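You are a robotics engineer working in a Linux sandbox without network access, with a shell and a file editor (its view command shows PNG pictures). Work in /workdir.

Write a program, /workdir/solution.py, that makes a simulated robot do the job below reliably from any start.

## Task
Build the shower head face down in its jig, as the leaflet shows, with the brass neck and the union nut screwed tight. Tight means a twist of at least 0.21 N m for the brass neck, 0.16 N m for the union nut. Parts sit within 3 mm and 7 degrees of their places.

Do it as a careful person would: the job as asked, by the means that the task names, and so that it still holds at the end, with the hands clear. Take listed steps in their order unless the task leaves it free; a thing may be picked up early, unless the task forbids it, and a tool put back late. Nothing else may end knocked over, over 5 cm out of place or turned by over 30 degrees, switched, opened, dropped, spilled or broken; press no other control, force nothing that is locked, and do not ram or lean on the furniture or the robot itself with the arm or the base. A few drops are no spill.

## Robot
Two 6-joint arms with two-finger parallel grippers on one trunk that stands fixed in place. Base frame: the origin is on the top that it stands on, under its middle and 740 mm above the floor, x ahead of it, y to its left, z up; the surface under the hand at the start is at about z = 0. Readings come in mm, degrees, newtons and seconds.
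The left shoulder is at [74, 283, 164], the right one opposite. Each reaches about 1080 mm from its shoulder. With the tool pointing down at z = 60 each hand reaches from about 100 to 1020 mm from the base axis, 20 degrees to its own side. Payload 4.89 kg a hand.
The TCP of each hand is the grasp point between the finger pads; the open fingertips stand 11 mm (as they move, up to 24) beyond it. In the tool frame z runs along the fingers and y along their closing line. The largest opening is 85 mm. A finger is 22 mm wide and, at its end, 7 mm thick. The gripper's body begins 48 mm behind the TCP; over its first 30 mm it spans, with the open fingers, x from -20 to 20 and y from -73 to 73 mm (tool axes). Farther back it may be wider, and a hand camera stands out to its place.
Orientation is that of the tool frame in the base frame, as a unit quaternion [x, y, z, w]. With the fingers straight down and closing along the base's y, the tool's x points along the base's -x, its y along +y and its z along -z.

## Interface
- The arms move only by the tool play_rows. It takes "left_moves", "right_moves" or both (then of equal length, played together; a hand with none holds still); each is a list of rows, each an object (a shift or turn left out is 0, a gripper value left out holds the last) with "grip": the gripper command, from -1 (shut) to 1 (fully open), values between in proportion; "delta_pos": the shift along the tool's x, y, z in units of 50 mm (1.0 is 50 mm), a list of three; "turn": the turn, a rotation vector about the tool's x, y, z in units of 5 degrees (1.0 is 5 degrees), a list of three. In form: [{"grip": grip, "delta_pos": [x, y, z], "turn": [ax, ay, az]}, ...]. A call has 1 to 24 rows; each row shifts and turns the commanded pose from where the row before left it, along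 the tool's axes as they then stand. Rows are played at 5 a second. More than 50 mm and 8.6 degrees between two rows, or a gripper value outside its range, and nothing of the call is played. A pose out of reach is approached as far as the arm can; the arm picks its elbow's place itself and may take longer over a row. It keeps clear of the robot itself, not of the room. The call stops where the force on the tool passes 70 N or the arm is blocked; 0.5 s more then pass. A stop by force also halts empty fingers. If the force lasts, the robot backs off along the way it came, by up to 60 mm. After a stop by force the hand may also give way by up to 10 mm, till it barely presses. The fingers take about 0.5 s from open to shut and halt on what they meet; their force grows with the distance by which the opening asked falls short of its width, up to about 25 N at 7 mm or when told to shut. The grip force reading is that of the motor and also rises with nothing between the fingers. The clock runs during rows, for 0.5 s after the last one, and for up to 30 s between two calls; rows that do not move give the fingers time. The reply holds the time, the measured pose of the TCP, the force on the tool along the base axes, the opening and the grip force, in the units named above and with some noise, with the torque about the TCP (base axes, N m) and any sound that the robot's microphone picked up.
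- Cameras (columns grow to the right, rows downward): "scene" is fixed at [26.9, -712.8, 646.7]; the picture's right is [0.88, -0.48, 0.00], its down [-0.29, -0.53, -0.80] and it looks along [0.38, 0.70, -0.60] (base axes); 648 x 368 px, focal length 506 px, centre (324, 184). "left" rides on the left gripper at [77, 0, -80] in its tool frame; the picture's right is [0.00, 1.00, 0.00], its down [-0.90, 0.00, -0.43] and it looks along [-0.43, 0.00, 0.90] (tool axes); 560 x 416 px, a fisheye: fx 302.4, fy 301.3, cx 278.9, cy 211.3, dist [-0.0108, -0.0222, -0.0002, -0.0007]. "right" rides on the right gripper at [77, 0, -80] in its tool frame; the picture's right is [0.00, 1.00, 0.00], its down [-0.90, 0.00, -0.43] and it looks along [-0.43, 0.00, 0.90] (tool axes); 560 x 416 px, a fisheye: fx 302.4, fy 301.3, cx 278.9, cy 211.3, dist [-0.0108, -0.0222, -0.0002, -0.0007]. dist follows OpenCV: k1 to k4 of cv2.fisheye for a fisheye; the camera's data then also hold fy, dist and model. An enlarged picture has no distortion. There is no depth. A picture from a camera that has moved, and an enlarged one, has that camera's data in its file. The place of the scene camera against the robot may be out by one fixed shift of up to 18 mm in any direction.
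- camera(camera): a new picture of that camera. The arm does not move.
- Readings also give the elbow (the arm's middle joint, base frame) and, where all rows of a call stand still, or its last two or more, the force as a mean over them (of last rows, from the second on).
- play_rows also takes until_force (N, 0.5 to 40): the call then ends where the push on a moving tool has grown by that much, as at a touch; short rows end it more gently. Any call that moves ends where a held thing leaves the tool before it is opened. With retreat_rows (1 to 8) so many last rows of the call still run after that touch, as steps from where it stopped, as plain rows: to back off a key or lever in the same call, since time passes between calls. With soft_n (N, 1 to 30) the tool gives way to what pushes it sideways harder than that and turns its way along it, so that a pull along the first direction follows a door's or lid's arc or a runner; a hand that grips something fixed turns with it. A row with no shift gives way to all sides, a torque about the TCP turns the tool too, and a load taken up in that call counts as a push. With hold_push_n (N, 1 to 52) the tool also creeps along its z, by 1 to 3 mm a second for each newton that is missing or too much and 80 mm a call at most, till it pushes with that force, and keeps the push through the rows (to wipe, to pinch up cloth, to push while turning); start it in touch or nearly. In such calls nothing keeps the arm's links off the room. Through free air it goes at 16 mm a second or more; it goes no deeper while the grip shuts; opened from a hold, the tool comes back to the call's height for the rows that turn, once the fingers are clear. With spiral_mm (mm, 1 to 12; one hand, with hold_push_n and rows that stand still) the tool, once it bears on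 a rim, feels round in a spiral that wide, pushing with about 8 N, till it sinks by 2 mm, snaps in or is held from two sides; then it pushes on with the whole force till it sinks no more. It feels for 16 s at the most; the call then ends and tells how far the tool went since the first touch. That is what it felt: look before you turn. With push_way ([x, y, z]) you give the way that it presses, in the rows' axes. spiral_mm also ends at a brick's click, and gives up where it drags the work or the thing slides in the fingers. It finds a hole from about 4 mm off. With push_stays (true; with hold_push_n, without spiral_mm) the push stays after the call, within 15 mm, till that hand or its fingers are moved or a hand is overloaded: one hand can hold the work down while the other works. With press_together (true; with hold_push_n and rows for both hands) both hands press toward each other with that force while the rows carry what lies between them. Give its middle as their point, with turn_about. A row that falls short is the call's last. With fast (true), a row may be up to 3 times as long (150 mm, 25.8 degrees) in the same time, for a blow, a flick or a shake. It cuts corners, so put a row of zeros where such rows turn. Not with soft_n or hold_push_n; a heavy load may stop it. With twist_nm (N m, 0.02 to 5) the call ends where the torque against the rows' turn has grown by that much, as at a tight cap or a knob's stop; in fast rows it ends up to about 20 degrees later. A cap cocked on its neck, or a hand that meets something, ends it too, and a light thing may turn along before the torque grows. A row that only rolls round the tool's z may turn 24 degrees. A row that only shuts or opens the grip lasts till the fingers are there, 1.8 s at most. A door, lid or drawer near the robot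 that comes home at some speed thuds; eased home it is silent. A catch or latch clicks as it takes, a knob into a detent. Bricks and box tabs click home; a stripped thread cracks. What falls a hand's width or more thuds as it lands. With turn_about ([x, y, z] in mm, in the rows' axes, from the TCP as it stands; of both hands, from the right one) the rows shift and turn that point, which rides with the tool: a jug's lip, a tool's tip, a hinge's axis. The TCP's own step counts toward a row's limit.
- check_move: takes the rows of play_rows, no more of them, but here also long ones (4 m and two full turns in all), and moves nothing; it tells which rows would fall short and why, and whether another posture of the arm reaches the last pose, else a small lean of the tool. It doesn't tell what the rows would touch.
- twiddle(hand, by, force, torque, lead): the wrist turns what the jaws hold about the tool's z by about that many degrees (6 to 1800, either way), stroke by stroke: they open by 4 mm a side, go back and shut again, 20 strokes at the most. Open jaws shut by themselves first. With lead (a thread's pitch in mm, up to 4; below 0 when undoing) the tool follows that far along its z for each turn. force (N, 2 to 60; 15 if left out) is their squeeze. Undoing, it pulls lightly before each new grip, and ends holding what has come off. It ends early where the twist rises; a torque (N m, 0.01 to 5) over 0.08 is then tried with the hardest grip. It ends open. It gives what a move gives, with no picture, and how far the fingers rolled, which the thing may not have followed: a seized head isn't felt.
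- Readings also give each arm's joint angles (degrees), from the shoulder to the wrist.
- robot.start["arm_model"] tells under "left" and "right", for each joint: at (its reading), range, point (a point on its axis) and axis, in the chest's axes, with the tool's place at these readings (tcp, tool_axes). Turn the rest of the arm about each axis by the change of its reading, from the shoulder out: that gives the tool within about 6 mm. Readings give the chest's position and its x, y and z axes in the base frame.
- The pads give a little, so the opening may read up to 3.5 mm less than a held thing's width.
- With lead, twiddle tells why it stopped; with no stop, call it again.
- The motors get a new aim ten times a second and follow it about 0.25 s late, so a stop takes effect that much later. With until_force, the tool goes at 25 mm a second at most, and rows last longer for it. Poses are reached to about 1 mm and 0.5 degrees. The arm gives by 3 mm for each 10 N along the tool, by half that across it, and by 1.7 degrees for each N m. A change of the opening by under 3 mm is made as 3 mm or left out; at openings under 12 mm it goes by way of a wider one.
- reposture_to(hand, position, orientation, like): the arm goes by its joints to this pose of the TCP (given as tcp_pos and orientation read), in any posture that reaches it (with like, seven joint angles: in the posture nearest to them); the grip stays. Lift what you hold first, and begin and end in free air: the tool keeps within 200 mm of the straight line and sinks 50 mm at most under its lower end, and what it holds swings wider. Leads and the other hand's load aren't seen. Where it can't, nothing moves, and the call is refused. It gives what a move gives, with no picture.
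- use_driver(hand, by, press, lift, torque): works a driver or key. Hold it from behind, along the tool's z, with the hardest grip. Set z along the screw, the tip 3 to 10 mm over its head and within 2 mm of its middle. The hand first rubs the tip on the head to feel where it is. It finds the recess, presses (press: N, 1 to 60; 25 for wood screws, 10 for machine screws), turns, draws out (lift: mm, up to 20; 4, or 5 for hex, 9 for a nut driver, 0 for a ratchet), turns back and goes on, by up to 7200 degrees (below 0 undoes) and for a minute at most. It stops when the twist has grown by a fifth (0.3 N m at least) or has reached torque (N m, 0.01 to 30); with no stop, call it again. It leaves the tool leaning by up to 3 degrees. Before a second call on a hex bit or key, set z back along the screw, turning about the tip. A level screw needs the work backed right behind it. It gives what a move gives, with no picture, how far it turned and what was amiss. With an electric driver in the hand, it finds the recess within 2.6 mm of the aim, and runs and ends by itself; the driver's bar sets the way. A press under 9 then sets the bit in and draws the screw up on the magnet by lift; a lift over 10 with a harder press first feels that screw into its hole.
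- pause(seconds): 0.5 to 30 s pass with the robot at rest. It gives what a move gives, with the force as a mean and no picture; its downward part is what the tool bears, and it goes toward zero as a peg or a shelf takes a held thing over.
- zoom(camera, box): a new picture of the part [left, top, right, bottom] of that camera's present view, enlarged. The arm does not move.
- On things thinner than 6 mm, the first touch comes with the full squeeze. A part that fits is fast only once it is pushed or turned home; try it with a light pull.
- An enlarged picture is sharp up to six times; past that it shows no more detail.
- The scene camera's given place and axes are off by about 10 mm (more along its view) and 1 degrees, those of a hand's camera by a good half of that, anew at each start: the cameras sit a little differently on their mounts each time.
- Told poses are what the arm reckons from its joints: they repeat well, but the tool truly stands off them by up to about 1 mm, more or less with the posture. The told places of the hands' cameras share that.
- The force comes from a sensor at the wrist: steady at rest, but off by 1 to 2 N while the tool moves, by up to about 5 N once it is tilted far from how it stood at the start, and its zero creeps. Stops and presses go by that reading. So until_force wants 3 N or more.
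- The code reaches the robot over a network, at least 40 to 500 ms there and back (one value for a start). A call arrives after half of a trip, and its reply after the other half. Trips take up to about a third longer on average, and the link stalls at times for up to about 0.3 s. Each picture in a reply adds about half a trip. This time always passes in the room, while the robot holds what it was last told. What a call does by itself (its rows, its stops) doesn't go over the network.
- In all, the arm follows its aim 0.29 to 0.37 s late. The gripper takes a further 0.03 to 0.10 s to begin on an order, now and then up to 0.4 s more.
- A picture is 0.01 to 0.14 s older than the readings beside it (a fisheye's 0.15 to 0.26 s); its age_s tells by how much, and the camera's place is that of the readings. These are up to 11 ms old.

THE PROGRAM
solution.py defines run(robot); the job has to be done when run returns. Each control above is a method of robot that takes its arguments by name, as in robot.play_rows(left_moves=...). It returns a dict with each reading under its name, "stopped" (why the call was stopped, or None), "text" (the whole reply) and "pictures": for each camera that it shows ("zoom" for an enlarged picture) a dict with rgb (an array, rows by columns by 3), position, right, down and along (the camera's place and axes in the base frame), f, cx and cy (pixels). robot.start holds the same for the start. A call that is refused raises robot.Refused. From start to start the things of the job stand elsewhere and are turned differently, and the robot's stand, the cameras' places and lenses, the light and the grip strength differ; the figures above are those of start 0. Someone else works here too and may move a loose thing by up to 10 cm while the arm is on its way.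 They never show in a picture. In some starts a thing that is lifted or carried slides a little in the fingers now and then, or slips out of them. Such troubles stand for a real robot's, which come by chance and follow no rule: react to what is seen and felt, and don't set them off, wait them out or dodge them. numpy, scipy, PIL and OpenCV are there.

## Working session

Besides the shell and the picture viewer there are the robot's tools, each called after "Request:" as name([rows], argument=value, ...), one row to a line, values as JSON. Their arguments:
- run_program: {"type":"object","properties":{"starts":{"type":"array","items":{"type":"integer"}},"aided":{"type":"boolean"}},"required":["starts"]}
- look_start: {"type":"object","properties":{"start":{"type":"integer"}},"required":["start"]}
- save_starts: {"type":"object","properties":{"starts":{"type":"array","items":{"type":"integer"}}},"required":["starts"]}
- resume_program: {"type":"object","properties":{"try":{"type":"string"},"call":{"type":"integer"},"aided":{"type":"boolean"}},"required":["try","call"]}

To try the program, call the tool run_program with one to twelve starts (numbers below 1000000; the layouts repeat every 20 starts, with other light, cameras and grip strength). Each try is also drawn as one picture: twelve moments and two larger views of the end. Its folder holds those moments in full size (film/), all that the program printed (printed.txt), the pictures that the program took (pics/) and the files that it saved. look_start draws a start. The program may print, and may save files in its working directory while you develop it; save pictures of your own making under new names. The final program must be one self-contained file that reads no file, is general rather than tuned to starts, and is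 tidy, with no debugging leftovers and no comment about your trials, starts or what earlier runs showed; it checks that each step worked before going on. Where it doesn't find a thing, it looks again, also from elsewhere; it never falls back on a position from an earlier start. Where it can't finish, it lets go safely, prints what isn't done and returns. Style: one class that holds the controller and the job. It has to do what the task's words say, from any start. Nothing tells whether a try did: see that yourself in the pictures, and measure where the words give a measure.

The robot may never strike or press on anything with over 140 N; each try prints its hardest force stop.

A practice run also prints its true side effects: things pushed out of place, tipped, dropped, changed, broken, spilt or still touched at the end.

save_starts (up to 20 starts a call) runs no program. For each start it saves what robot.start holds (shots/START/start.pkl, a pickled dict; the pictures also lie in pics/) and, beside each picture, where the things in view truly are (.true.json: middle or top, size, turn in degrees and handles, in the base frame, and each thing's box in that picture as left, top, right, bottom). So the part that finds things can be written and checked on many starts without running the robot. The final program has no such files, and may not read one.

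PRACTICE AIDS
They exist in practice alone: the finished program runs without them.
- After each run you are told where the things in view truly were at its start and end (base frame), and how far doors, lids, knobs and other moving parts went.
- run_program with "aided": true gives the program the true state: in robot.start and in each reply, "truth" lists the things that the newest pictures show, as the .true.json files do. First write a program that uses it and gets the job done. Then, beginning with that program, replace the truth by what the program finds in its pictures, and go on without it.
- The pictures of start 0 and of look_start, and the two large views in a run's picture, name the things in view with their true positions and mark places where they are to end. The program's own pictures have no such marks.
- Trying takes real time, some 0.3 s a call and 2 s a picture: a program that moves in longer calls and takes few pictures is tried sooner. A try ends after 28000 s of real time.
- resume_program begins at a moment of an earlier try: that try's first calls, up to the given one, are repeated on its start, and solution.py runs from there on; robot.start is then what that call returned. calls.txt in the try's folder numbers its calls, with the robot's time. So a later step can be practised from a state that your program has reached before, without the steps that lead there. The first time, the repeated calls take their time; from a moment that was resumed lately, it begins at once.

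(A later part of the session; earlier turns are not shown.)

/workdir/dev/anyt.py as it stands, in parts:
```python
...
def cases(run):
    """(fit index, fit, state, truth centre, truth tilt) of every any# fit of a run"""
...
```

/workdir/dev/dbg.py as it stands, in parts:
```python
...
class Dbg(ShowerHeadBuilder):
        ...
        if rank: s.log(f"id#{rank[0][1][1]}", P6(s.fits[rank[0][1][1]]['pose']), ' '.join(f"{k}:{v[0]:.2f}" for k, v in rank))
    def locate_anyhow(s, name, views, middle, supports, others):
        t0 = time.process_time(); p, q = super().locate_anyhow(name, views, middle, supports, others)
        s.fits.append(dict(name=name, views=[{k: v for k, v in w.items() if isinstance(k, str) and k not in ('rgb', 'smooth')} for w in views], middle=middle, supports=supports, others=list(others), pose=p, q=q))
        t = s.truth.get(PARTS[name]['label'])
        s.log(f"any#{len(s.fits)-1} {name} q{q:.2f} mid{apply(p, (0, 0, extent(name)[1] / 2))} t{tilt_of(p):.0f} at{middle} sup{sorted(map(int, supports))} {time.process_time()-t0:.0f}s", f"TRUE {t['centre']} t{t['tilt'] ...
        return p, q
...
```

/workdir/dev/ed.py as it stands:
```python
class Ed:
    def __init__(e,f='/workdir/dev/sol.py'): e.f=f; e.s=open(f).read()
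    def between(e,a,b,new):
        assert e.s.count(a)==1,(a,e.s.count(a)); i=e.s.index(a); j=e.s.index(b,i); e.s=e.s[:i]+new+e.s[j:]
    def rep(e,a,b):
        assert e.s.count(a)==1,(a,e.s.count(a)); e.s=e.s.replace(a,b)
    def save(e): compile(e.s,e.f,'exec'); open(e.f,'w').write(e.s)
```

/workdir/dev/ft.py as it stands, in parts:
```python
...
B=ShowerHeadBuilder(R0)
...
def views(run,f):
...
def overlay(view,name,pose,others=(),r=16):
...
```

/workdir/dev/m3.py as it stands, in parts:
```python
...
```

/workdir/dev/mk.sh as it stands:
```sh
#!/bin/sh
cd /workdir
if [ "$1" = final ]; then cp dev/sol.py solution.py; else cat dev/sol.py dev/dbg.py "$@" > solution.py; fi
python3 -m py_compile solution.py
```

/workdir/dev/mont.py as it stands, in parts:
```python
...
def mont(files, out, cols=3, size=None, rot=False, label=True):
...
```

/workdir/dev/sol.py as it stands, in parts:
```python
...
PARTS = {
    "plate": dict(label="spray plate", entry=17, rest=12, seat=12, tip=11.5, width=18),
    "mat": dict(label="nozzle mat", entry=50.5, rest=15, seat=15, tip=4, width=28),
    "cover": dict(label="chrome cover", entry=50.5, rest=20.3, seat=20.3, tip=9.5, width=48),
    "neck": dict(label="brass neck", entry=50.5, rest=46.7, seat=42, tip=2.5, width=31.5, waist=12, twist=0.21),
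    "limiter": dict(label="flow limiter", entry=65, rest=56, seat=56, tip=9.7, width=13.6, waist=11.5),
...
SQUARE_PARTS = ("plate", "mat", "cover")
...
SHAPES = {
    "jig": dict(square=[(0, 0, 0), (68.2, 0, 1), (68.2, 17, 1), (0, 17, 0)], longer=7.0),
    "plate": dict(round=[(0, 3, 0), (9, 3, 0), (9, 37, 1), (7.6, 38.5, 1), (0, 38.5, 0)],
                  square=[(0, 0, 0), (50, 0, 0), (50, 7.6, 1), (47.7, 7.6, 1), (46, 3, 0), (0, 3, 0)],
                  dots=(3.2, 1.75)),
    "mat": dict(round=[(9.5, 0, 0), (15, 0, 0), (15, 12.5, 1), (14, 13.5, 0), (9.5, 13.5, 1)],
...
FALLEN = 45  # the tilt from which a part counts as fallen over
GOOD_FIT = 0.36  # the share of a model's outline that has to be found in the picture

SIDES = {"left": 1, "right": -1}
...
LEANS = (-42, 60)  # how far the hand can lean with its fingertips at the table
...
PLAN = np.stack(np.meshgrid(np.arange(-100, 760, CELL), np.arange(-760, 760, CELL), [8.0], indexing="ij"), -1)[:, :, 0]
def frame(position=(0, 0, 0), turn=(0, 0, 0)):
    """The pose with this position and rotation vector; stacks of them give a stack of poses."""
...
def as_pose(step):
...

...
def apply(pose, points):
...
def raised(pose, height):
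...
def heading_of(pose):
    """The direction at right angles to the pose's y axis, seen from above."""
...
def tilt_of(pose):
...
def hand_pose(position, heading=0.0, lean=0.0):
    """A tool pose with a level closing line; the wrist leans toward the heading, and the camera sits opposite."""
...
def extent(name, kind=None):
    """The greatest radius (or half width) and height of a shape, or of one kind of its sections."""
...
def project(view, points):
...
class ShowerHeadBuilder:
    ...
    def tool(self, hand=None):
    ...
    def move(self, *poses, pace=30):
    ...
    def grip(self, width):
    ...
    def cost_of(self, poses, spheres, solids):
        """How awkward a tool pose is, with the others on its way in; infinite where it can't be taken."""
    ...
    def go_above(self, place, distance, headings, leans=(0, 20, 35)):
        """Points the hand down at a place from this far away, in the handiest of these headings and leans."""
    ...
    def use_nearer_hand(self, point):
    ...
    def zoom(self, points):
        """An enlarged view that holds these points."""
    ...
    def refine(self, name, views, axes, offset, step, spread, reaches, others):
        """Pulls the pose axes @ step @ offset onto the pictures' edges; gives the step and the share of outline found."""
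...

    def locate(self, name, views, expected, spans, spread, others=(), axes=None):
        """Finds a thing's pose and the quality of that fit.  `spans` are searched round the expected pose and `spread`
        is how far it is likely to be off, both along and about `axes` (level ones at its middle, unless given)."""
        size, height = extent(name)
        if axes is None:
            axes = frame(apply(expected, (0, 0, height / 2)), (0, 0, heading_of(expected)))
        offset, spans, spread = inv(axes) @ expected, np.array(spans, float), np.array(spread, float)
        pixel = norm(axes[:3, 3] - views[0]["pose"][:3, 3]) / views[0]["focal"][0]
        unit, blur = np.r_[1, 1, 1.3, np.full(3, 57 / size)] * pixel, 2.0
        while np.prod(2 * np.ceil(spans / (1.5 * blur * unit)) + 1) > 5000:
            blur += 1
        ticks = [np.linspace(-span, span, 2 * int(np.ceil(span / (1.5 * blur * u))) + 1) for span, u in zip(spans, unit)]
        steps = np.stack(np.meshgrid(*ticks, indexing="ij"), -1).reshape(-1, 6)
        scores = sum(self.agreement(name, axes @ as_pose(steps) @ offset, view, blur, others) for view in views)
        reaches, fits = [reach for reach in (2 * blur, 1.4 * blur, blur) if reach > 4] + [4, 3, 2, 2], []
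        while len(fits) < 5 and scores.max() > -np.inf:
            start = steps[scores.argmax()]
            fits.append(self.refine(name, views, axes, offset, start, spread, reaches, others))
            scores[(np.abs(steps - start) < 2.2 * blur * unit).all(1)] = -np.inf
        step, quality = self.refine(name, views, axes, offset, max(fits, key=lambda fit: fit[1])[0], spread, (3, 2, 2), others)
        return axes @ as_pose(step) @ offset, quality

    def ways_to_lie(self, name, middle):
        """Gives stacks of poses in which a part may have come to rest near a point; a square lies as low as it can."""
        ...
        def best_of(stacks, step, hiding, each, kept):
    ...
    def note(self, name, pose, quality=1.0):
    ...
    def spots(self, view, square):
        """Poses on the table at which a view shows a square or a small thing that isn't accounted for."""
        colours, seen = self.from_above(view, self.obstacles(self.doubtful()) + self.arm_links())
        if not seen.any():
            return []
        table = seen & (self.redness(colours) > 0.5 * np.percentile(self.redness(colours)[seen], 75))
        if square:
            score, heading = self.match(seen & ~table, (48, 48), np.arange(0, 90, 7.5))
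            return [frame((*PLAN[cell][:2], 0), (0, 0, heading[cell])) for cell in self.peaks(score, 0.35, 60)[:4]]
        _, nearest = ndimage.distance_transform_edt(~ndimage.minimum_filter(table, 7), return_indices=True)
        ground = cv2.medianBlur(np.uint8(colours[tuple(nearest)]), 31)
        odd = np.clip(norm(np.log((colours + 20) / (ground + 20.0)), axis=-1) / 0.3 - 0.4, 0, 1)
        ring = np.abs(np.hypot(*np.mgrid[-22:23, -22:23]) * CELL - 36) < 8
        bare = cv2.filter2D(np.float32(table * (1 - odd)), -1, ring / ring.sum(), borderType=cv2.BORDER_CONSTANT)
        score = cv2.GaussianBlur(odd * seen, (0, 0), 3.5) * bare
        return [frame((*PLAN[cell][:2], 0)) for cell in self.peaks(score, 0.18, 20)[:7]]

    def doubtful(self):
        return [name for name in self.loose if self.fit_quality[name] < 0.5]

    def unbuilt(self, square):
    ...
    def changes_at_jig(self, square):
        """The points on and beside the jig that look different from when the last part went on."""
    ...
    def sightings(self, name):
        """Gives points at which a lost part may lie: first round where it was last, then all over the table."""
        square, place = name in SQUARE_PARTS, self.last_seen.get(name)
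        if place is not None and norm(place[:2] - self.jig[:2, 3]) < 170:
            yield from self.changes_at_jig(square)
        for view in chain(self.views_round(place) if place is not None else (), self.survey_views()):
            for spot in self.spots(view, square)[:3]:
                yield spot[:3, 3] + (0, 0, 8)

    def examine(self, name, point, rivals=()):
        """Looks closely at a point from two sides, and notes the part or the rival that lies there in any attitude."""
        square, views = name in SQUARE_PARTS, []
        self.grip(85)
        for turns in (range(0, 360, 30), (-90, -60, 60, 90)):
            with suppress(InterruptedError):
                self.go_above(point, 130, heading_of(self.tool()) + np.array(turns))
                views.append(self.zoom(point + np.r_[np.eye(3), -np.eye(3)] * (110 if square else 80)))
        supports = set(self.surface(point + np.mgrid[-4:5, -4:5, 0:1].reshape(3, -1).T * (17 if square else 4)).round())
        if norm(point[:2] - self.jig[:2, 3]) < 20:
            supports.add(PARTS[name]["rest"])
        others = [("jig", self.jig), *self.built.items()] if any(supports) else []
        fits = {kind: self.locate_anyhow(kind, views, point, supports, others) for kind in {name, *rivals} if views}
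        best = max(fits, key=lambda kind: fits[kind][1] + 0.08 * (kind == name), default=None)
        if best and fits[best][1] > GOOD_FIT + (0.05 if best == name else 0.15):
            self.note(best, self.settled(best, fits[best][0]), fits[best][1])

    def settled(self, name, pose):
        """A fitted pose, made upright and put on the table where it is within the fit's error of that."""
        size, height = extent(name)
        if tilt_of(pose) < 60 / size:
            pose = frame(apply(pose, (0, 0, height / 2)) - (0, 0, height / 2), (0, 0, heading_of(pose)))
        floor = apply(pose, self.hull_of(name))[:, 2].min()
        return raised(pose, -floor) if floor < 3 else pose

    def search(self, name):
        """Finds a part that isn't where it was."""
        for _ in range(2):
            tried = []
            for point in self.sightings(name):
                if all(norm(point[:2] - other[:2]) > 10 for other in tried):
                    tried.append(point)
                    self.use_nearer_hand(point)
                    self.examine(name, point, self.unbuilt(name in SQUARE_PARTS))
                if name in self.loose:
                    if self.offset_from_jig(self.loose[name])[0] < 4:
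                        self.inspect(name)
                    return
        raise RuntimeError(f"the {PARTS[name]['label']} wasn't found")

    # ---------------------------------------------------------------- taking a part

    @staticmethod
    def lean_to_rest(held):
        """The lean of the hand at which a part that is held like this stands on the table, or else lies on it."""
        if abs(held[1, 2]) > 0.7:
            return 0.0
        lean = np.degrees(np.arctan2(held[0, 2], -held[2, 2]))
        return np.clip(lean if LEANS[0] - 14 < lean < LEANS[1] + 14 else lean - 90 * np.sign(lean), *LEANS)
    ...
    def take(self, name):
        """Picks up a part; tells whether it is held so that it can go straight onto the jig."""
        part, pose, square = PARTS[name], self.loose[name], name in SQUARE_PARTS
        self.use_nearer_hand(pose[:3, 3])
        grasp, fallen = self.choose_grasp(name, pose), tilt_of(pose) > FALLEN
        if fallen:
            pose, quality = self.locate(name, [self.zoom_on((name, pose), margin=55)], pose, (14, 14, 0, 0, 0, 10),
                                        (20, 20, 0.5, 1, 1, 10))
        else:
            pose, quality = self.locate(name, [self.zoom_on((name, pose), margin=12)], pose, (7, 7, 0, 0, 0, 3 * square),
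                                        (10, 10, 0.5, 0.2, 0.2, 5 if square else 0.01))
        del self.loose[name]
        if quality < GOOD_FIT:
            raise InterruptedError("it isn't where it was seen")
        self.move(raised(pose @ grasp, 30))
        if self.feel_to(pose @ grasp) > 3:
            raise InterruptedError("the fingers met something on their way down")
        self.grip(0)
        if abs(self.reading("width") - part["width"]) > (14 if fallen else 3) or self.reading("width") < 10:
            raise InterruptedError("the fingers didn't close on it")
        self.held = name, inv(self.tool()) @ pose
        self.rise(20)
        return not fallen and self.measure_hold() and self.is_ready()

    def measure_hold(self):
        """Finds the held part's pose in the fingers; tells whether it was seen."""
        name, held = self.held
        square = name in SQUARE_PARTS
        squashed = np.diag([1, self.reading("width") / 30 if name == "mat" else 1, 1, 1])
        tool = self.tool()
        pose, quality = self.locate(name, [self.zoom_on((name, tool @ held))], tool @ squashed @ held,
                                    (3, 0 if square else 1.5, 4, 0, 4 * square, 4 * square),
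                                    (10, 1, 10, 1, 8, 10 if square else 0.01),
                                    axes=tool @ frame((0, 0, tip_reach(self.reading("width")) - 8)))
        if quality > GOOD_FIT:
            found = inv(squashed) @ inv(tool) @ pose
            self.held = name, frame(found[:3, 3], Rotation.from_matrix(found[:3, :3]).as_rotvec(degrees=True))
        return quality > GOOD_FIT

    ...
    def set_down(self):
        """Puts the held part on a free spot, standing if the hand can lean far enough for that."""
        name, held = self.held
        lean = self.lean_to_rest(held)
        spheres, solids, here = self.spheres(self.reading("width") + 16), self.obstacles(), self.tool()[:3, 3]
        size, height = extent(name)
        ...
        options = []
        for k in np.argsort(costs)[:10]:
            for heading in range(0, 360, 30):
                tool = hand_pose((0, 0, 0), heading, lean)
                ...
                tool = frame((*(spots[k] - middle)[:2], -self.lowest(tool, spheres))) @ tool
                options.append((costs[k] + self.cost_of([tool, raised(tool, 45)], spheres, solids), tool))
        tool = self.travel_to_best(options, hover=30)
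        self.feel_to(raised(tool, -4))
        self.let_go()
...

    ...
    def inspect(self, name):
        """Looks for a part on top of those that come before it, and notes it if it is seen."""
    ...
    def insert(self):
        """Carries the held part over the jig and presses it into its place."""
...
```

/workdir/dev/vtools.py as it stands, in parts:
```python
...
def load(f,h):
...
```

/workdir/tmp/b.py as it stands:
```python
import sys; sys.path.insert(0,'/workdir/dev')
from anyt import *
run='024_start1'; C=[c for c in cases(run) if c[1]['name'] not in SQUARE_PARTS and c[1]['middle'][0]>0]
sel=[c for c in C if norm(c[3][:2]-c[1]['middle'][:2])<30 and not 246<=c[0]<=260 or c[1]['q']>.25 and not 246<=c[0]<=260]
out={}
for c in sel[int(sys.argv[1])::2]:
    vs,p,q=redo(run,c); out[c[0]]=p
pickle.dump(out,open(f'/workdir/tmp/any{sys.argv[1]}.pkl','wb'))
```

View /workdir/tmp/m.png

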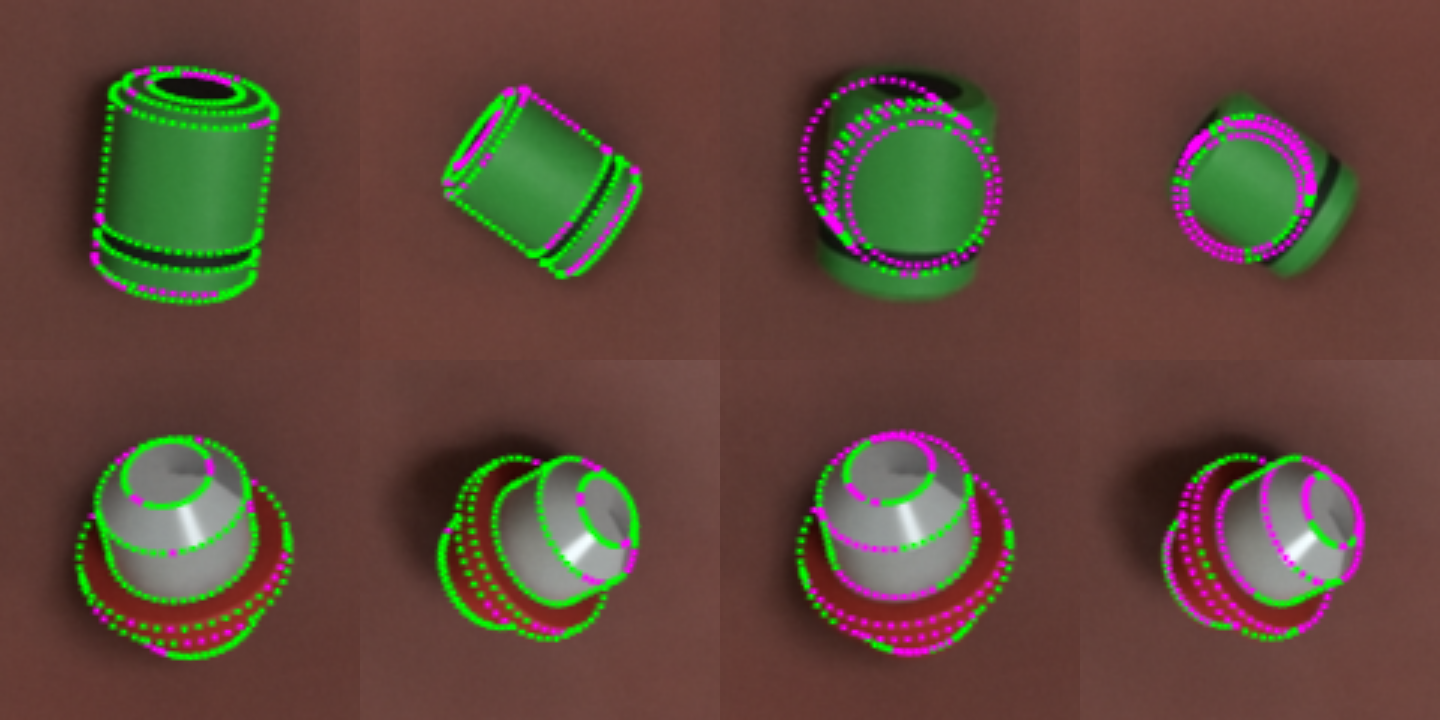

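```bash
cd /workdir && cat > tmp/e.py <<'EOF'
import sys; sys.path.insert(0,'dev')
from ed import Ed
e=Ed()
e.rep("(), 10 if square else 2, 100)","(), 6 if square else 1, 160)")
e.save()
EOF
python3 tmp/e.py; (OMP_NUM_THREADS=1 python3 tmp/b.py 0 > tmp/b0.txt &  OMP_NUM_THREADS=1 python3 tmp/b.py 1 > tmp/b1.txt; wait); cat tmp/b0.txt tmp/b1.txt | sed 's/024_start1//; s/ old[0-9.]*//' | sort -k3,3 -k2,2 | cut -c1-70
```

```text
#193 nut      TRUE q0.51 n392 err1.3 z17/19 t90/90 off18 7s
#215 nut      TRUE q0.42 n389 err1.1 z18/19 t90/90 off20 7s
#221 nut      TRUE q0.41 n319 err0.7 z18/19 t90/90 off0 7s
#222 nut      TRUE q0.44 n319 err0.3 z19/19 t90/90 off4 7s
#225 nut      TRUE q0.91 n192 err0.7 z12/13 t1/0 off0 7s
#106 nut      junk q0.31 n192 err167.2 z11/13 t1/0 off152 8s
#157 nut      junk q0.27 n192 err319.2 z15/13 t32/0 off317 7s
#181 nut      junk q0.33 n392 err222.1 z18/19 t106/90 off242 10s
#183 nut      junk q0.36 n320 err214.5 z16/19 t105/90 off227 10s
#154 ball     TRUE q0.69 n511 err0.6 z15/17 t1/0 off1 10s
#159 ball     TRUE q0.47 n531 err1.0 z12/12 t95/95 off3 9s
#166 ball     TRUE q0.50 n524 err0.3 z11/12 t96/95 off9 10s
#171 ball     TRUE q0.65 n512 err0.4 z16/17 t1/0 off1 9s
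#105 neck     TRUE q0.54 n454 err1.0 z14/16 t103/103 off22 11s
#114 neck     TRUE q0.56 n416 err1.3 z11/12 t1/0 off1 9s
#107 ball     junk q0.35 n547 err282.3 z14/17 t78/0 off261 12s
#130 limiter  TRUE q0.68 n516 err0.9 z6/7 t91/90 off2 9s
#138 limiter  TRUE q0.63 n517 err0.2 z7/7 t89/90 off2 9s
#144 limiter  TRUE q0.76 n464 err1.1 z8/9 t1/0 off1 9s
#109 limiter  junk q0.33 n459 err83.9 z11/9 t79/0 off80 10s
#188 strainer TRUE q0.66 n414 err1.0 z10/10 t1/0 off2 9s
#239 strainer TRUE q0.64 n489 err0.7 z8/9 t109/112 off6 9s
#244 strainer TRUE q0.58 n525 err0.8 z9/9 t109/112 off8 9s
#262 strainer TRUE q0.76 n479 err0.7 z10/10 t61/61 off6 9s
#267 strainer TRUE q0.64 n416 err1.1 z9/10 t1/0 off1 9s
#108 strainer junk q0.30 n494 err188.8 z12/10 t68/0 off184 11s
#128 strainer junk q0.36 n419 err272.5 z4/10 t156/0 off273 9s
#136 strainer junk q0.33 n406 err311.6 z6/10 t19/0 off312 9s
#158 strainer junk q0.32 n535 err391.9 z10/10 t104/0 off397 9s
#165 strainer junk q0.33 n432 err417.2 z8/10 t144/0 off416 8s
#182 strainer junk q0.23 n473 err110.5 z23/10 t58/0 off88 13s
#184 strainer junk q0.22 n390 err110.3 z4/10 t105/0 off99 13s
#194 strainer junk q0.48 n537 err312.0 z10/10 t112/0 off307 9s
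#216 strainer junk q0.45 n516 err313.6 z10/10 t111/0 off294 9s
#223 strainer junk q0.30 n515 err362.2 z8/10 t108/0 off364 9s
```

```bash
cd /workdir && cat > tmp/c.py <<'EOF'
import sys; sys.path.insert(0,'/workdir/dev')
from anyt import *
run='024_start1'; C={c[0]:c for c in cases(run)}
P={**pickle.load(open('/workdir/tmp/any0.pkl','rb')),**pickle.load(open('/workdir/tmp/any1.pkl','rb'))}
ims=[]
for i in (221,215,159):
    _,f,st,tc,tt=C[i]; name=f['name']; vs=views(run,f); p=P[i]; cen=(0,0,extent(name)[1]/2)
    for v in vs:
        c=np.int32(project(v,apply(p,cen))); 
        for im in (v['rgb'].astype(np.uint8)[...,::-1],overlay(v,name,p,r=6)):
            ims.append(cv2.resize(im[c[1]-85:c[1]+85,c[0]-85:c[0]+85],None,fx=3,fy=3))
mont(ims,'/workdir/tmp/m.png',4,400)
EOF
python3 tmp/c.py
```

```text
(no output)
```

View /workdir/tmp/m.png

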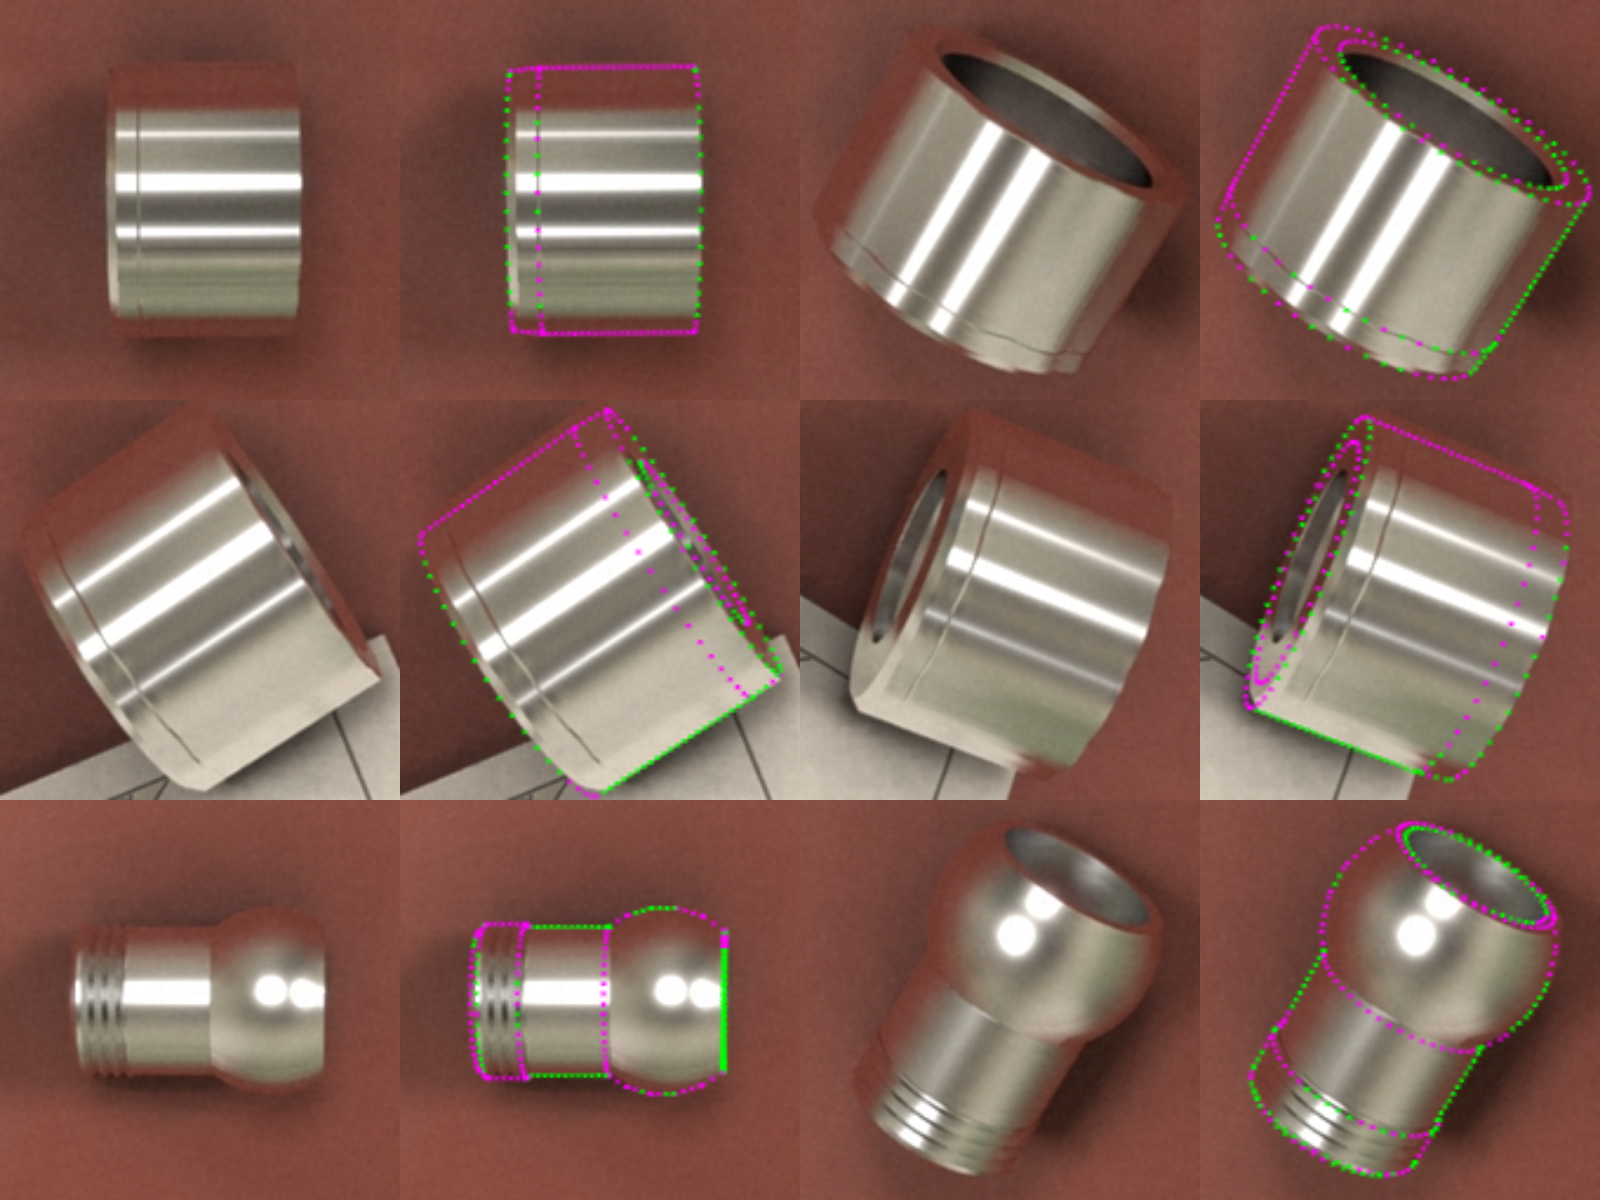

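```bash
cd /workdir && cat > tmp/e.py <<'EOF'
import sys; sys.path.insert(0,'dev')
from ed import Ed
e=Ed()
e.between('        rough = best_of(self.ways_to_lie', '    # ---------------------------------------------------------------- finding things','''        def fitted(pose):
            step, spread = np.zeros(6), np.array([4, 4, 4, 8, 8, 5 if square else 0.01])
            for reaches in ((pitch / pixel, 0.65 * pitch / pixel, 4), (4, 3, 2, 2)):
                step, quality = self.refine(name, views, pose @ centre, inv(centre), step, spread, reaches, others)
            return pose @ centre @ as_pose(step) @ inv(centre), quality

        rough = best_of(self.ways_to_lie(name, middle), pitch, (), 6 if square else 1, 160)
        fits = [fitted(pose) for pose in best_of([nudges @ pose for pose in rough], 0.4 * pitch, others, 1, 30)]
        fits.sort(key=lambda fit: -fit[1])
        fits += [fitted(pose @ centre @ frame(turn=(180, 0, 0)) @ inv(centre)) for pose, _ in fits[:3] if not square]
        return max(fits, key=lambda fit: fit[1])

''')
e.save()
EOF
python3 tmp/e.py; cat > tmp/tune.py <<'EOF'
import sys; sys.path.insert(0,'/workdir/dev')
from anyt import *
def collect(name):
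    up,down=[],[]
    for run in ('021_start0','021_start18','021_start2','021_start4','021_start6','021_start9','024_start1'):
        F=fits(run); true={c[0] for c in cases(run) if norm(c[3][:2]-apply(c[1]['pose'],(0,0,10))[:2])<6} if '024' in run else set()
        for i,f in enumerate(F):
            if f['name']!=name or f.get('quiet'): continue
            if 'middle' in f and (i not in true or 247<i<261): continue
            if f['q']<.39: continue
            (down if tilt_of(f['pose'])>45 else up).append((views(run,f),f['pose'],f['others']))
    return up[::2],down
def score(name,cs,update=False):
    B.sections={}; cen=frame((0,0,extent(name)[1]/2)); qs=[]
    for k,(vs,p,o) in enumerate(cs):
        st,q=B.refine(name,vs,p@cen,inv(cen),np.zeros(6),np.array([2,2,2,3,3,.01]),(3,2,2),o); qs.append(q)
        if update: cs[k]=(vs,p@cen@as_pose(st)@inv(cen),o)
    return np.mean(qs) if qs else 0
for name in sys.argv[1:]:
    up,down=collect(name); prof=[list(c) for c in SHAPES[name]['round']]; orig=[tuple(c) for c in prof]; SHAPES[name]['round']=prof
    tot=lambda u=False: score(name,up,u)+score(name,down,u)
    print(name,len(up),len(down),'%.3f %.3f'%(score(name,up),score(name,down)),flush=True)
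    # radii that are equal along a wall move together
    groups=[]
    for k,c in enumerate(prof):
        if c[0]>0:
            if groups and groups[-1][0]==0 and orig[groups[-1][1][-1]][0]==c[0] and groups[-1][1][-1]==k-1: groups[-1][1].append(k)
            else: groups.append((0,[k]))
    groups+=[(1,[j for j,d in enumerate(orig) if d[1]==z and (d[2] or d[0]==0)]) for z in sorted({c[1] for c in prof if c[2] and c[1]>0})]
    for step in (.4,.4,.2):
        best=tot(True); best=tot()
        for ax,ks in groups:
            for d in (step,-step):
                for k in ks: prof[k][ax]+=d
                s=tot()
                if s>best+.002: best=s; break
                for k in ks: prof[k][ax]-=d
    print(' -> %.3f %.3f'%(score(name,up),score(name,down)),[(round(c[0],1),round(c[1],1),c[2]) for c in prof],'\n    was',orig,flush=True)
EOF
(OMP_NUM_THREADS=1 python3 tmp/tune.py nut ball > tmp/b0.txt &  OMP_NUM_THREADS=1 python3 tmp/tune.py strainer neck limiter > tmp/b1.txt; wait); cat tmp/b0.txt tmp/b1.txt
```

```text
nut 19 5 0.776 0.506
 -> 0.776 0.625 [(14.0, 1, 0), (15.4, 0, 2), (18.9, 0, 2), (18.9, 20.6, 2), (18.8, 24, 0), (17.9, 25.0, 1), (11.0, 25.0, 1), (11.0, 23, 0), (14.0, 20, 0)] 
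    was [(14, 1, 0), (15.2, 0, 2), (18.3, 0, 2), (18.3, 21, 2), (18, 24, 0), (17.9, 25, 1), (11, 25, 1), (11, 23, 0), (14, 20, 0)]
ball 18 2 0.600 0.549
 -> 0.668 0.659 [(0, 12, 0), (8.5, 12, 0), (8.5, 0, 2), (10.4, 0, 2), (12.1, 2.9, 0), (12.4, 6.6, 0), (12.4, 9.8, 0), (10.7, 13, 0), (10.0, 14.9, 1), (10.0, 26.5, 0), (10.4, 26.1, 1), (10.4, 32.3, 1), (9.5, 33.0, 1), (7.9, 33.0, 1), (7.0, 32.0, 1), (7.0, 24.5, 0), (0, 24.5, 0)] 
    was [(0, 12, 0), (8.5, 12, 0), (8.5, 0, 2), (9.4, 0, 2), (11.3, 2.9, 0), (12.4, 6.6, 0), (12.4, 9.8, 0), (11.5, 13, 0), (10, 15.5, 1), (10, 26.5, 0), (10.4, 26.7, 1), (10.4, 32.1, 1), (9.5, 33, 1), (8.1, 33, 1), (7, 31.8, 1), (7, 24.5, 0), (0, 24.5, 0)]
strainer 14 15 0.645 0.655
 -> 0.646 0.723 [(0, 0, 0), (5.4, 0, 2), (6.4, 1.0, 1), (6.4, 7.4, 2), (10.0, 7.4, 1), (10.0, 9.6, 1), (7.0, 10.0, 1), (7.0, 17.0, 1), (4.0, 20.0, 1), (0, 20.0, 0)] 
    was [(0, 0, 0), (6, 0, 2), (6.6, 1, 1), (6.6, 7.4, 2), (10, 7.4, 1), (10, 9.6, 1), (7, 10, 1), (7, 17, 1), (4, 20, 1), (0, 20, 0)]
neck 20 2 0.756 0.612
 -> 0.756 0.628 [(0, 12, 0), (8.8, 12, 0), (8.8, 1.3, 0), (10.6, 0, 2), (15.9, 0, 2), (15.9, 8.6, 2), (15.9, 13.0, 2), (13.9, 13.5, 0), (13.9, 22.0, 1), (12.9, 23.0, 1), (8.6, 23.0, 1), (7.4, 21.8, 1), (7.4, 14, 0), (0, 14, 0)] 
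    was [(0, 12, 0), (8.8, 12, 0), (8.8, 1.3, 0), (10.2, 0, 2), (15.5, 0, 2), (15.5, 9, 2), (15.5, 13, 2), (13.9, 13.5, 0), (13.9, 22, 1), (12.9, 23, 1), (8.6, 23, 1), (7.4, 21.8, 1), (7.4, 14, 0), (0, 14, 0)]
limiter 17 4 0.737 0.743
 -> 0.766 0.741 [(0, 0, 0), (5.6, 0, 2), (7.0, 1.0, 1), (7.0, 3.0, 1), (7.0, 4.8, 1), (7.0, 16.0, 1), (6.0, 17.0, 1), (4.0, 17.2, 1), (0, 17.2, 0)] 
    was [(0, 0, 0), (6, 0, 2), (7, 1, 1), (7, 3.2, 1), (7, 4.8, 1), (7, 16, 1), (6, 17, 1), (4, 17.2, 1), (0, 17.2, 0)]
```

```bash
cd /workdir && cat > tmp/e.py <<'EOF'
import sys; sys.path.insert(0,'dev')
from ed import Ed
e=Ed()
e.between('    "neck": dict(round=[(0, 12, 0)', '}\nFALLEN','''    "neck": dict(round=[(0, 12, 0), (8.8, 12, 0), (8.8, 1.3, 0), (10.6, 0, 2), (15.9, 0, 2), (15.9, 8.6, 2),
                        (15.9, 13, 2), (13.9, 13.5, 0), (13.9, 22, 1), (12.9, 23, 1), (8.6, 23, 1), (7.4, 21.8, 1),
                        (7.4, 14, 0), (0, 14, 0)]),
    "limiter": dict(round=[(0, 0, 0), (5.7, 0, 2), (7, 1, 1), (7, 3, 1), (7, 4.8, 1), (7, 16, 1), (6, 17, 1),
                           (4, 17.2, 1), (0, 17.2, 0)]),
    "ball": dict(round=[(0, 12, 0), (8.5, 12, 0), (8.5, 0, 2), (10.3, 0, 2), (12, 3.5, 0), (12.5, 7.2, 0),
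                        (11.9, 11, 0), (10, 14.9, 1), (10, 26, 0), (10.4, 26.2, 1), (10.4, 32.2, 1), (9.5, 33, 1),
                        (7.9, 33, 1), (7, 32, 1), (7, 24.5, 0), (0, 24.5, 0)]),
    "nut": dict(round=[(14, 1, 0), (15.4, 0, 2), (18.9, 0, 2), (18.9, 20.6, 2), (18.8, 24, 0), (17.9, 25, 1),
                       (11, 25, 1), (11, 23, 0), (14, 20, 0)]),
    "strainer": dict(round=[(0, 0, 0), (5.4, 0, 2), (6.4, 1, 1), (6.4, 7.4, 2), (10, 7.4, 1), (10, 9.6, 1), (7, 10, 1),
                            (7, 17, 1), (4, 20, 1), (0, 20, 0)]),
''')
e.save()
EOF
python3 tmp/e.py; (OMP_NUM_THREADS=1 python3 tmp/b.py 0 > tmp/b0.txt &  OMP_NUM_THREADS=1 python3 tmp/b.py 1 > tmp/b1.txt; wait); cat tmp/b0.txt tmp/b1.txt | sed 's/ old[0-9.]*//' | awk '{k=$2" "$3; a[k]=a[k]" "substr($1,11)":"substr($4,2)($3=="TRUE"?"("$8")":"")} END{for(k in a) print k,a[k]}' | sort
```

```text
ball TRUE  #159:0.57(t95/95) #166:0.54(t95/95) #154:0.69(t0/0) #171:0.65(t0/0)
ball junk  #107:0.31
limiter TRUE  #144:0.76(t1/0) #130:0.69(t92/90) #138:0.63(t89/90)
limiter junk  #109:0.35
neck TRUE  #105:0.55(t102/103) #114:0.56(t1/0)
nut TRUE  #222:0.55(t90/90) #225:0.91(t1/0) #193:0.58(t90/90) #215:0.64(t90/90) #221:0.53(t90/90)
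nut junk  #157:0.25 #181:0.35 #183:0.35 #106:0.31
strainer TRUE  #188:0.66(t1/0) #244:0.62(t112/112) #267:0.64(t1/0) #239:0.67(t112/112) #262:0.77(t62/61)
strainer junk  #128:0.36 #136:0.33 #194:0.47 #216:0.50 #108:0.30 #158:0.33 #165:0.32 #182:0.22 #184:0.21 #223:0.32
```

```bash
cd /workdir && cat > tmp/neg.py <<'EOF'
import sys; sys.path.insert(0,'/workdir/dev')
from anyt import *
N=list(PARTS); res={}
for run in ('021_start0','021_start18','021_start2','021_start4','021_start6','021_start9','024_start1'):
    F=fits(run)
    last={}
    for i,f in enumerate(F):
        if len(f['views'])==2 and 'spans' in f and f['q']>.4: last[f['name']]=f
    for name,f in last.items():
        vs=views(run,f); jig=raised(f['expected'],-PARTS[name]['rest']); sq=name in SQUARE_PARTS
        p,q=B.locate(name,vs,f['expected'],f['spans'],f['spread'],f['others'])
        res.setdefault(name,[[],[]])[0].append('%.2f'%q)
        k=N.index(name)+1
        if k==len(N): continue
        nx=N[k]; sq=nx in SQUARE_PARTS; below=[o for o in f['others'] if o[0]!='jig']+[(name,f['pose']),('jig',jig)]
        p,q=B.locate(nx,vs,raised(jig,PARTS[nx]['rest']),(2,2,7,0,0,2*sq),(4,4,10,4,4,5 if sq else .01),below)
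        res.setdefault(nx,[[],[]])[1].append('%.2f(z%+.0f t%.0f)'%(q,p[2,3]-PARTS[nx]['seat'],tilt_of(p)))
for n in N: print(n,'true',*res[n][0],'\n   absent',*res[n][1])
EOF
python3 tmp/neg.py
```

```text
plate true 0.79 0.80 0.79 0.72 0.74 0.71 0.75 
   absent
mat true 0.89 0.86 0.89 0.89 0.87 0.88 0.90 
   absent 0.16(z-4 t2) 0.18(z-4 t1) 0.15(z-4 t1) 0.38(z-3 t1) 0.14(z-3 t2) 0.14(z-2 t1) 0.32(z-5 t3)
cover true 0.69 0.72 0.74 0.65 0.71 0.67 0.62 
   absent 0.43(z-5 t1) 0.32(z-5 t1) 0.44(z-3 t1) 0.46(z-3 t1) 0.42(z-1 t0) 0.24(z-4 t1) 0.45(z-2 t1)
neck true 0.72 0.62 0.63 0.70 0.72 0.67 0.68 
   absent 0.11(z+0 t1) 0.10(z-0 t1) 0.13(z-2 t1) 0.11(z+1 t4) 0.12(z-2 t1) 0.08(z-2 t2) 0.13(z-2 t6)
limiter true 0.81 0.71 0.76 0.75 0.83 0.74 
   absent 0.39(z-5 t5) 0.32(z-7 t7) 0.37(z-5 t2) 0.41(z-6 t10) 0.39(z-5 t5) 0.38(z-7 t9) 0.33(z-8 t3)
ball true 0.68 0.69 0.57 0.63 0.63 0.70 
   absent 0.13(z-1 t2) 0.17(z-7 t0) 0.15(z+2 t3) 0.12(z+3 t2) 0.15(z-2 t3) 0.18(z-6 t5)
nut true 0.76 0.74 0.74 0.67 0.82 0.70 
   absent 0.33(z+0 t3) 0.37(z-0 t3) 0.26(z+2 t0) 0.32(z+2 t1) 0.32(z-0 t2) 0.32(z+1 t3)
strainer true 0.71 0.73 0.74 0.74 0.78 0.73 
   absent 0.51(z-8 t9) 0.50(z-6 t9) 0.48(z-4 t5) 0.44(z-4 t7) 0.52(z-6 t7) 0.43(z-7 t8)
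```

```bash
cd /workdir && cat > tmp/e.py <<'EOF'
import sys; sys.path.insert(0,'dev')
from ed import Ed
e=Ed()
e.rep('''GOOD_FIT = 0.36  # the share of a model's outline that has to be found in the picture
''','''GOOD_FIT = 0.36  # the share of a model's outline that has to be found where the thing is expected
SURE_FIT = 0.5  # the same where something else could be taken for it
''')
e.rep('''        score = cv2.GaussianBlur(odd * seen, (0, 0), 3.5) * bare
''','''        score = cv2.GaussianBlur(odd * seen, (0, 0), 3.5) * bare * (PLAN[..., 0] > 0)
''')
e.rep('self.fit_quality[name] < 0.5]','self.fit_quality[name] < SURE_FIT]')
e.rep('''        if place is not None and norm(place[:2] - self.jig[:2, 3]) < 170:
            yield from self.changes_at_jig(square)
''','''        if place is not None and square:
            yield place * (1, 1, 0) + (0, 0, 15)
        if place is not None and norm(place[:2] - self.jig[:2, 3]) < 170:
            yield from self.changes_at_jig(square)
''')
e.between('    def examine(', '    def settled(', '''    def examine(self, name, point, rivals=()):
        """Looks closely at a point from two sides, and notes the part or the rival that lies there in any attitude."""
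        away, span, enough = (160, 125, 0.6) if name in SQUARE_PARTS else (130, 80, 0.45)
        views, fits = [], {}
        self.grip(85)
        for turns in (range(0, 360, 30), (-90, -60, 60, 90)):
            with suppress(InterruptedError):
                self.go_above(point, away, heading_of(self.tool()) + np.array(turns))
                views.append(self.zoom(point + np.r_[np.eye(3), -np.eye(3)] * span))
        others = [("jig", self.jig), *self.built.items()] if norm(point[:2] - self.jig[:2, 3]) < 200 else []
        for kind in dict.fromkeys([name, *rivals]) if views else ():
            fits[kind] = self.locate_anyhow(kind, views, point, others)
            if fits[kind][1] > enough + 0.15:
                break
        best = max(fits, key=lambda kind: fits[kind][1] + 0.08 * (kind == name), default=None)
        if best and fits[best][1] > enough + 0.1 * (best != name):
            self.note(best, self.settled(best, fits[best][0]), fits[best][1])

''')
e.between('    def search(', '    # ---------------------------------------------------------------- taking a part', '''    def search(self, name):
        """Finds a part that isn't where it was."""
        if name in self.last_seen and norm(self.last_seen[name][:2] - self.jig[:2, 3]) < 40:
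            self.inspect(name)
        for _ in range(2):
            tried = []
            for point in self.sightings(name) if name not in self.loose else ():
                if all(norm(point[:2] - other[:2]) > (35 if name in SQUARE_PARTS else 13) for other in tried):
                    tried.append(point)
                    self.use_nearer_hand(point)
                    self.examine(name, point, self.unbuilt(name in SQUARE_PARTS))
                if name in self.loose:
                    break
        if name not in self.loose:
            raise RuntimeError(f"the {PARTS[name]['label']} wasn't found")

''')
e.rep('''            raise InterruptedError("it isn't where it was seen")
        self.move(raised(pose @ grasp, 30))''','''            raise InterruptedError("it isn't where it was seen")
        pose = self.settled(name, pose)
        self.move(raised(pose @ grasp, 30))''')
e.rep('''        for k in np.argsort(costs)[:10]:
''','''        for k in np.argsort(costs)[:20]:
''')
e.rep('''                options.append((costs[k] + self.cost_of([tool, raised(tool, 45)], spheres, solids), tool))
''','''                cost, (x, y, z) = costs[k] + self.cost_of([tool, raised(tool, 45)], spheres, solids), (tool @ held)[:3, 2]
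                if z < np.cos(np.radians(FALLEN)):
                    next_grasp = hand_pose(spots[k], np.degrees(np.arctan2(y, x)), LEANS[1]) @ frame((0, 0, -18))
                    cost += min(self.cost_of([next_grasp], spheres, solids), 200)
                options.append((cost, tool))
''')
e.rep('''        if quality > GOOD_FIT:
            self.note(name, pose)
''','''        if quality > SURE_FIT and pose[2, 3] > PARTS[name]["seat"] - 2:
            self.note(name, pose)
''')
e.save()
e=Ed('/workdir/dev/dbg.py')
e.rep("def locate_anyhow(s, name, views, middle, supports, others):","def locate_anyhow(s, name, views, middle, others):")
e.rep("super().locate_anyhow(name, views, middle, supports, others)","super().locate_anyhow(name, views, middle, others)")
e.rep("middle=middle, supports=supports, ","middle=middle, ")
e.rep(" sup{sorted(map(int, supports))}","")
e.save()
EOF
python3 tmp/e.py; ls shots/0 shots/0/pics; python3 -c "
import json,glob
f=sorted(glob.glob('/workdir/shots/0/pics/*scene*.true.json'))[0]; j=json.load(open(f)); j=j if isinstance(j,list) else j.get('things',j)
for t in j: print(str(t)[:260])"
```

```text
shots/0:
pics
start.pkl

shots/0/pics:
000_left.json
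000_left.png
000_left.true.json
000_right.json
000_right.png
000_right.true.json
000_scene.json
000_scene.png
000_scene.true.json
{'name': 'spray plate', 'centre': [184.0, 130.0, 19.0], 'size': [100.0, 100.0, 38.0], 'yaw': 105.0, 'tilt': 0, 'foot_top_z': [0.0, 39.0], 'box': [185, 180, 229, 225]}
{'name': 'nozzle mat', 'centre': [396.0, -161.0, 7.0], 'size': [91.0, 91.0, 14.0], 'yaw': 99.0, 'tilt': 0, 'foot_top_z': [0.0, 14.0], 'box': [319, 232, 389, 282]}
{'name': 'chrome cover', 'centre': [460.0, 299.0, 11.0], 'size': [100.0, 100.0, 22.0], 'yaw': 74.0, 'tilt': 0, 'foot_top_z': [0.0, 22.0], 'box': [261, 121, 305, 146]}
{'name': 'flow limiter', 'centre': [311.0, -238.0, 9.0], 'size': [14.0, 14.0, 17.0], 'yaw': 122.0, 'tilt': 0, 'foot_top_z': [0.0, 17.0], 'box': [329, 293, 338, 305]}
{'name': 'swivel ball', 'centre': [469.0, -3.0, 17.0], 'size': [25.0, 25.0, 33.0], 'yaw': 51.0, 'tilt': 0, 'foot_top_z': [0.0, 33.0], 'box': [339, 183, 351, 201]}
{'name': 'inlet strainer', 'centre': [281.0, -194.0, 10.0], 'size': [20.0, 20.0, 20.0], 'yaw': -147.0, 'tilt': 0, 'foot_top_z': [0.0, 20.0], 'box': [300, 281, 312, 293]}
{'name': 'brass neck', 'centre': [344.0, -298.0, 12.0], 'size': [32.0, 32.0, 23.0], 'yaw': 4.0, 'tilt': 0, 'foot_top_z': [0.0, 23.0], 'box': [359, 305, 379, 328]}
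{'name': 'union nut', 'centre': [149.0, 12.0, 13.0], 'size': [38.0, 38.0, 25.0], 'yaw': 142.0, 'tilt': 0, 'foot_top_z': [0.0, 25.0], 'box': [186, 226, 205, 249]}
{'name': 'shower head leaflet', 'centre': [607.0, -26.0, 133.0], 'size': [420.0, 193.0, 265.0], 'yaw': -91.0, 'tilt': 0, 'foot_top_z': [0.0, 265.0], 'box': [323, 38, 522, 261]}
```

```bash
cd /workdir && python3 --version && cat > tmp/e.py <<'EOF'
import sys; sys.path.insert(0,'dev')
from ed import Ed
e=Ed()
e.rep('''            tried = []
            for point in self.sightings(name) if name not in self.loose else ():
''','''            tried, points = [], self.sightings(name)
            while name not in self.loose and (point := next(points, None)) is not None:
''')
e.rep('''                if name in self.loose:
                    break
        if name not in self.loose:
            raise RuntimeError(f"the {PARTS''','''        if name not in self.loose:
            raise RuntimeError(f"the {PARTS''')
e.save()
EOF
python3 tmp/e.py; sed -i 's/^SKIP=.*/SKIP=(); ONJIG=.65/' dev/m3.py; dev/mk.sh dev/m3.py
```

```text
Python 3.13.15
```

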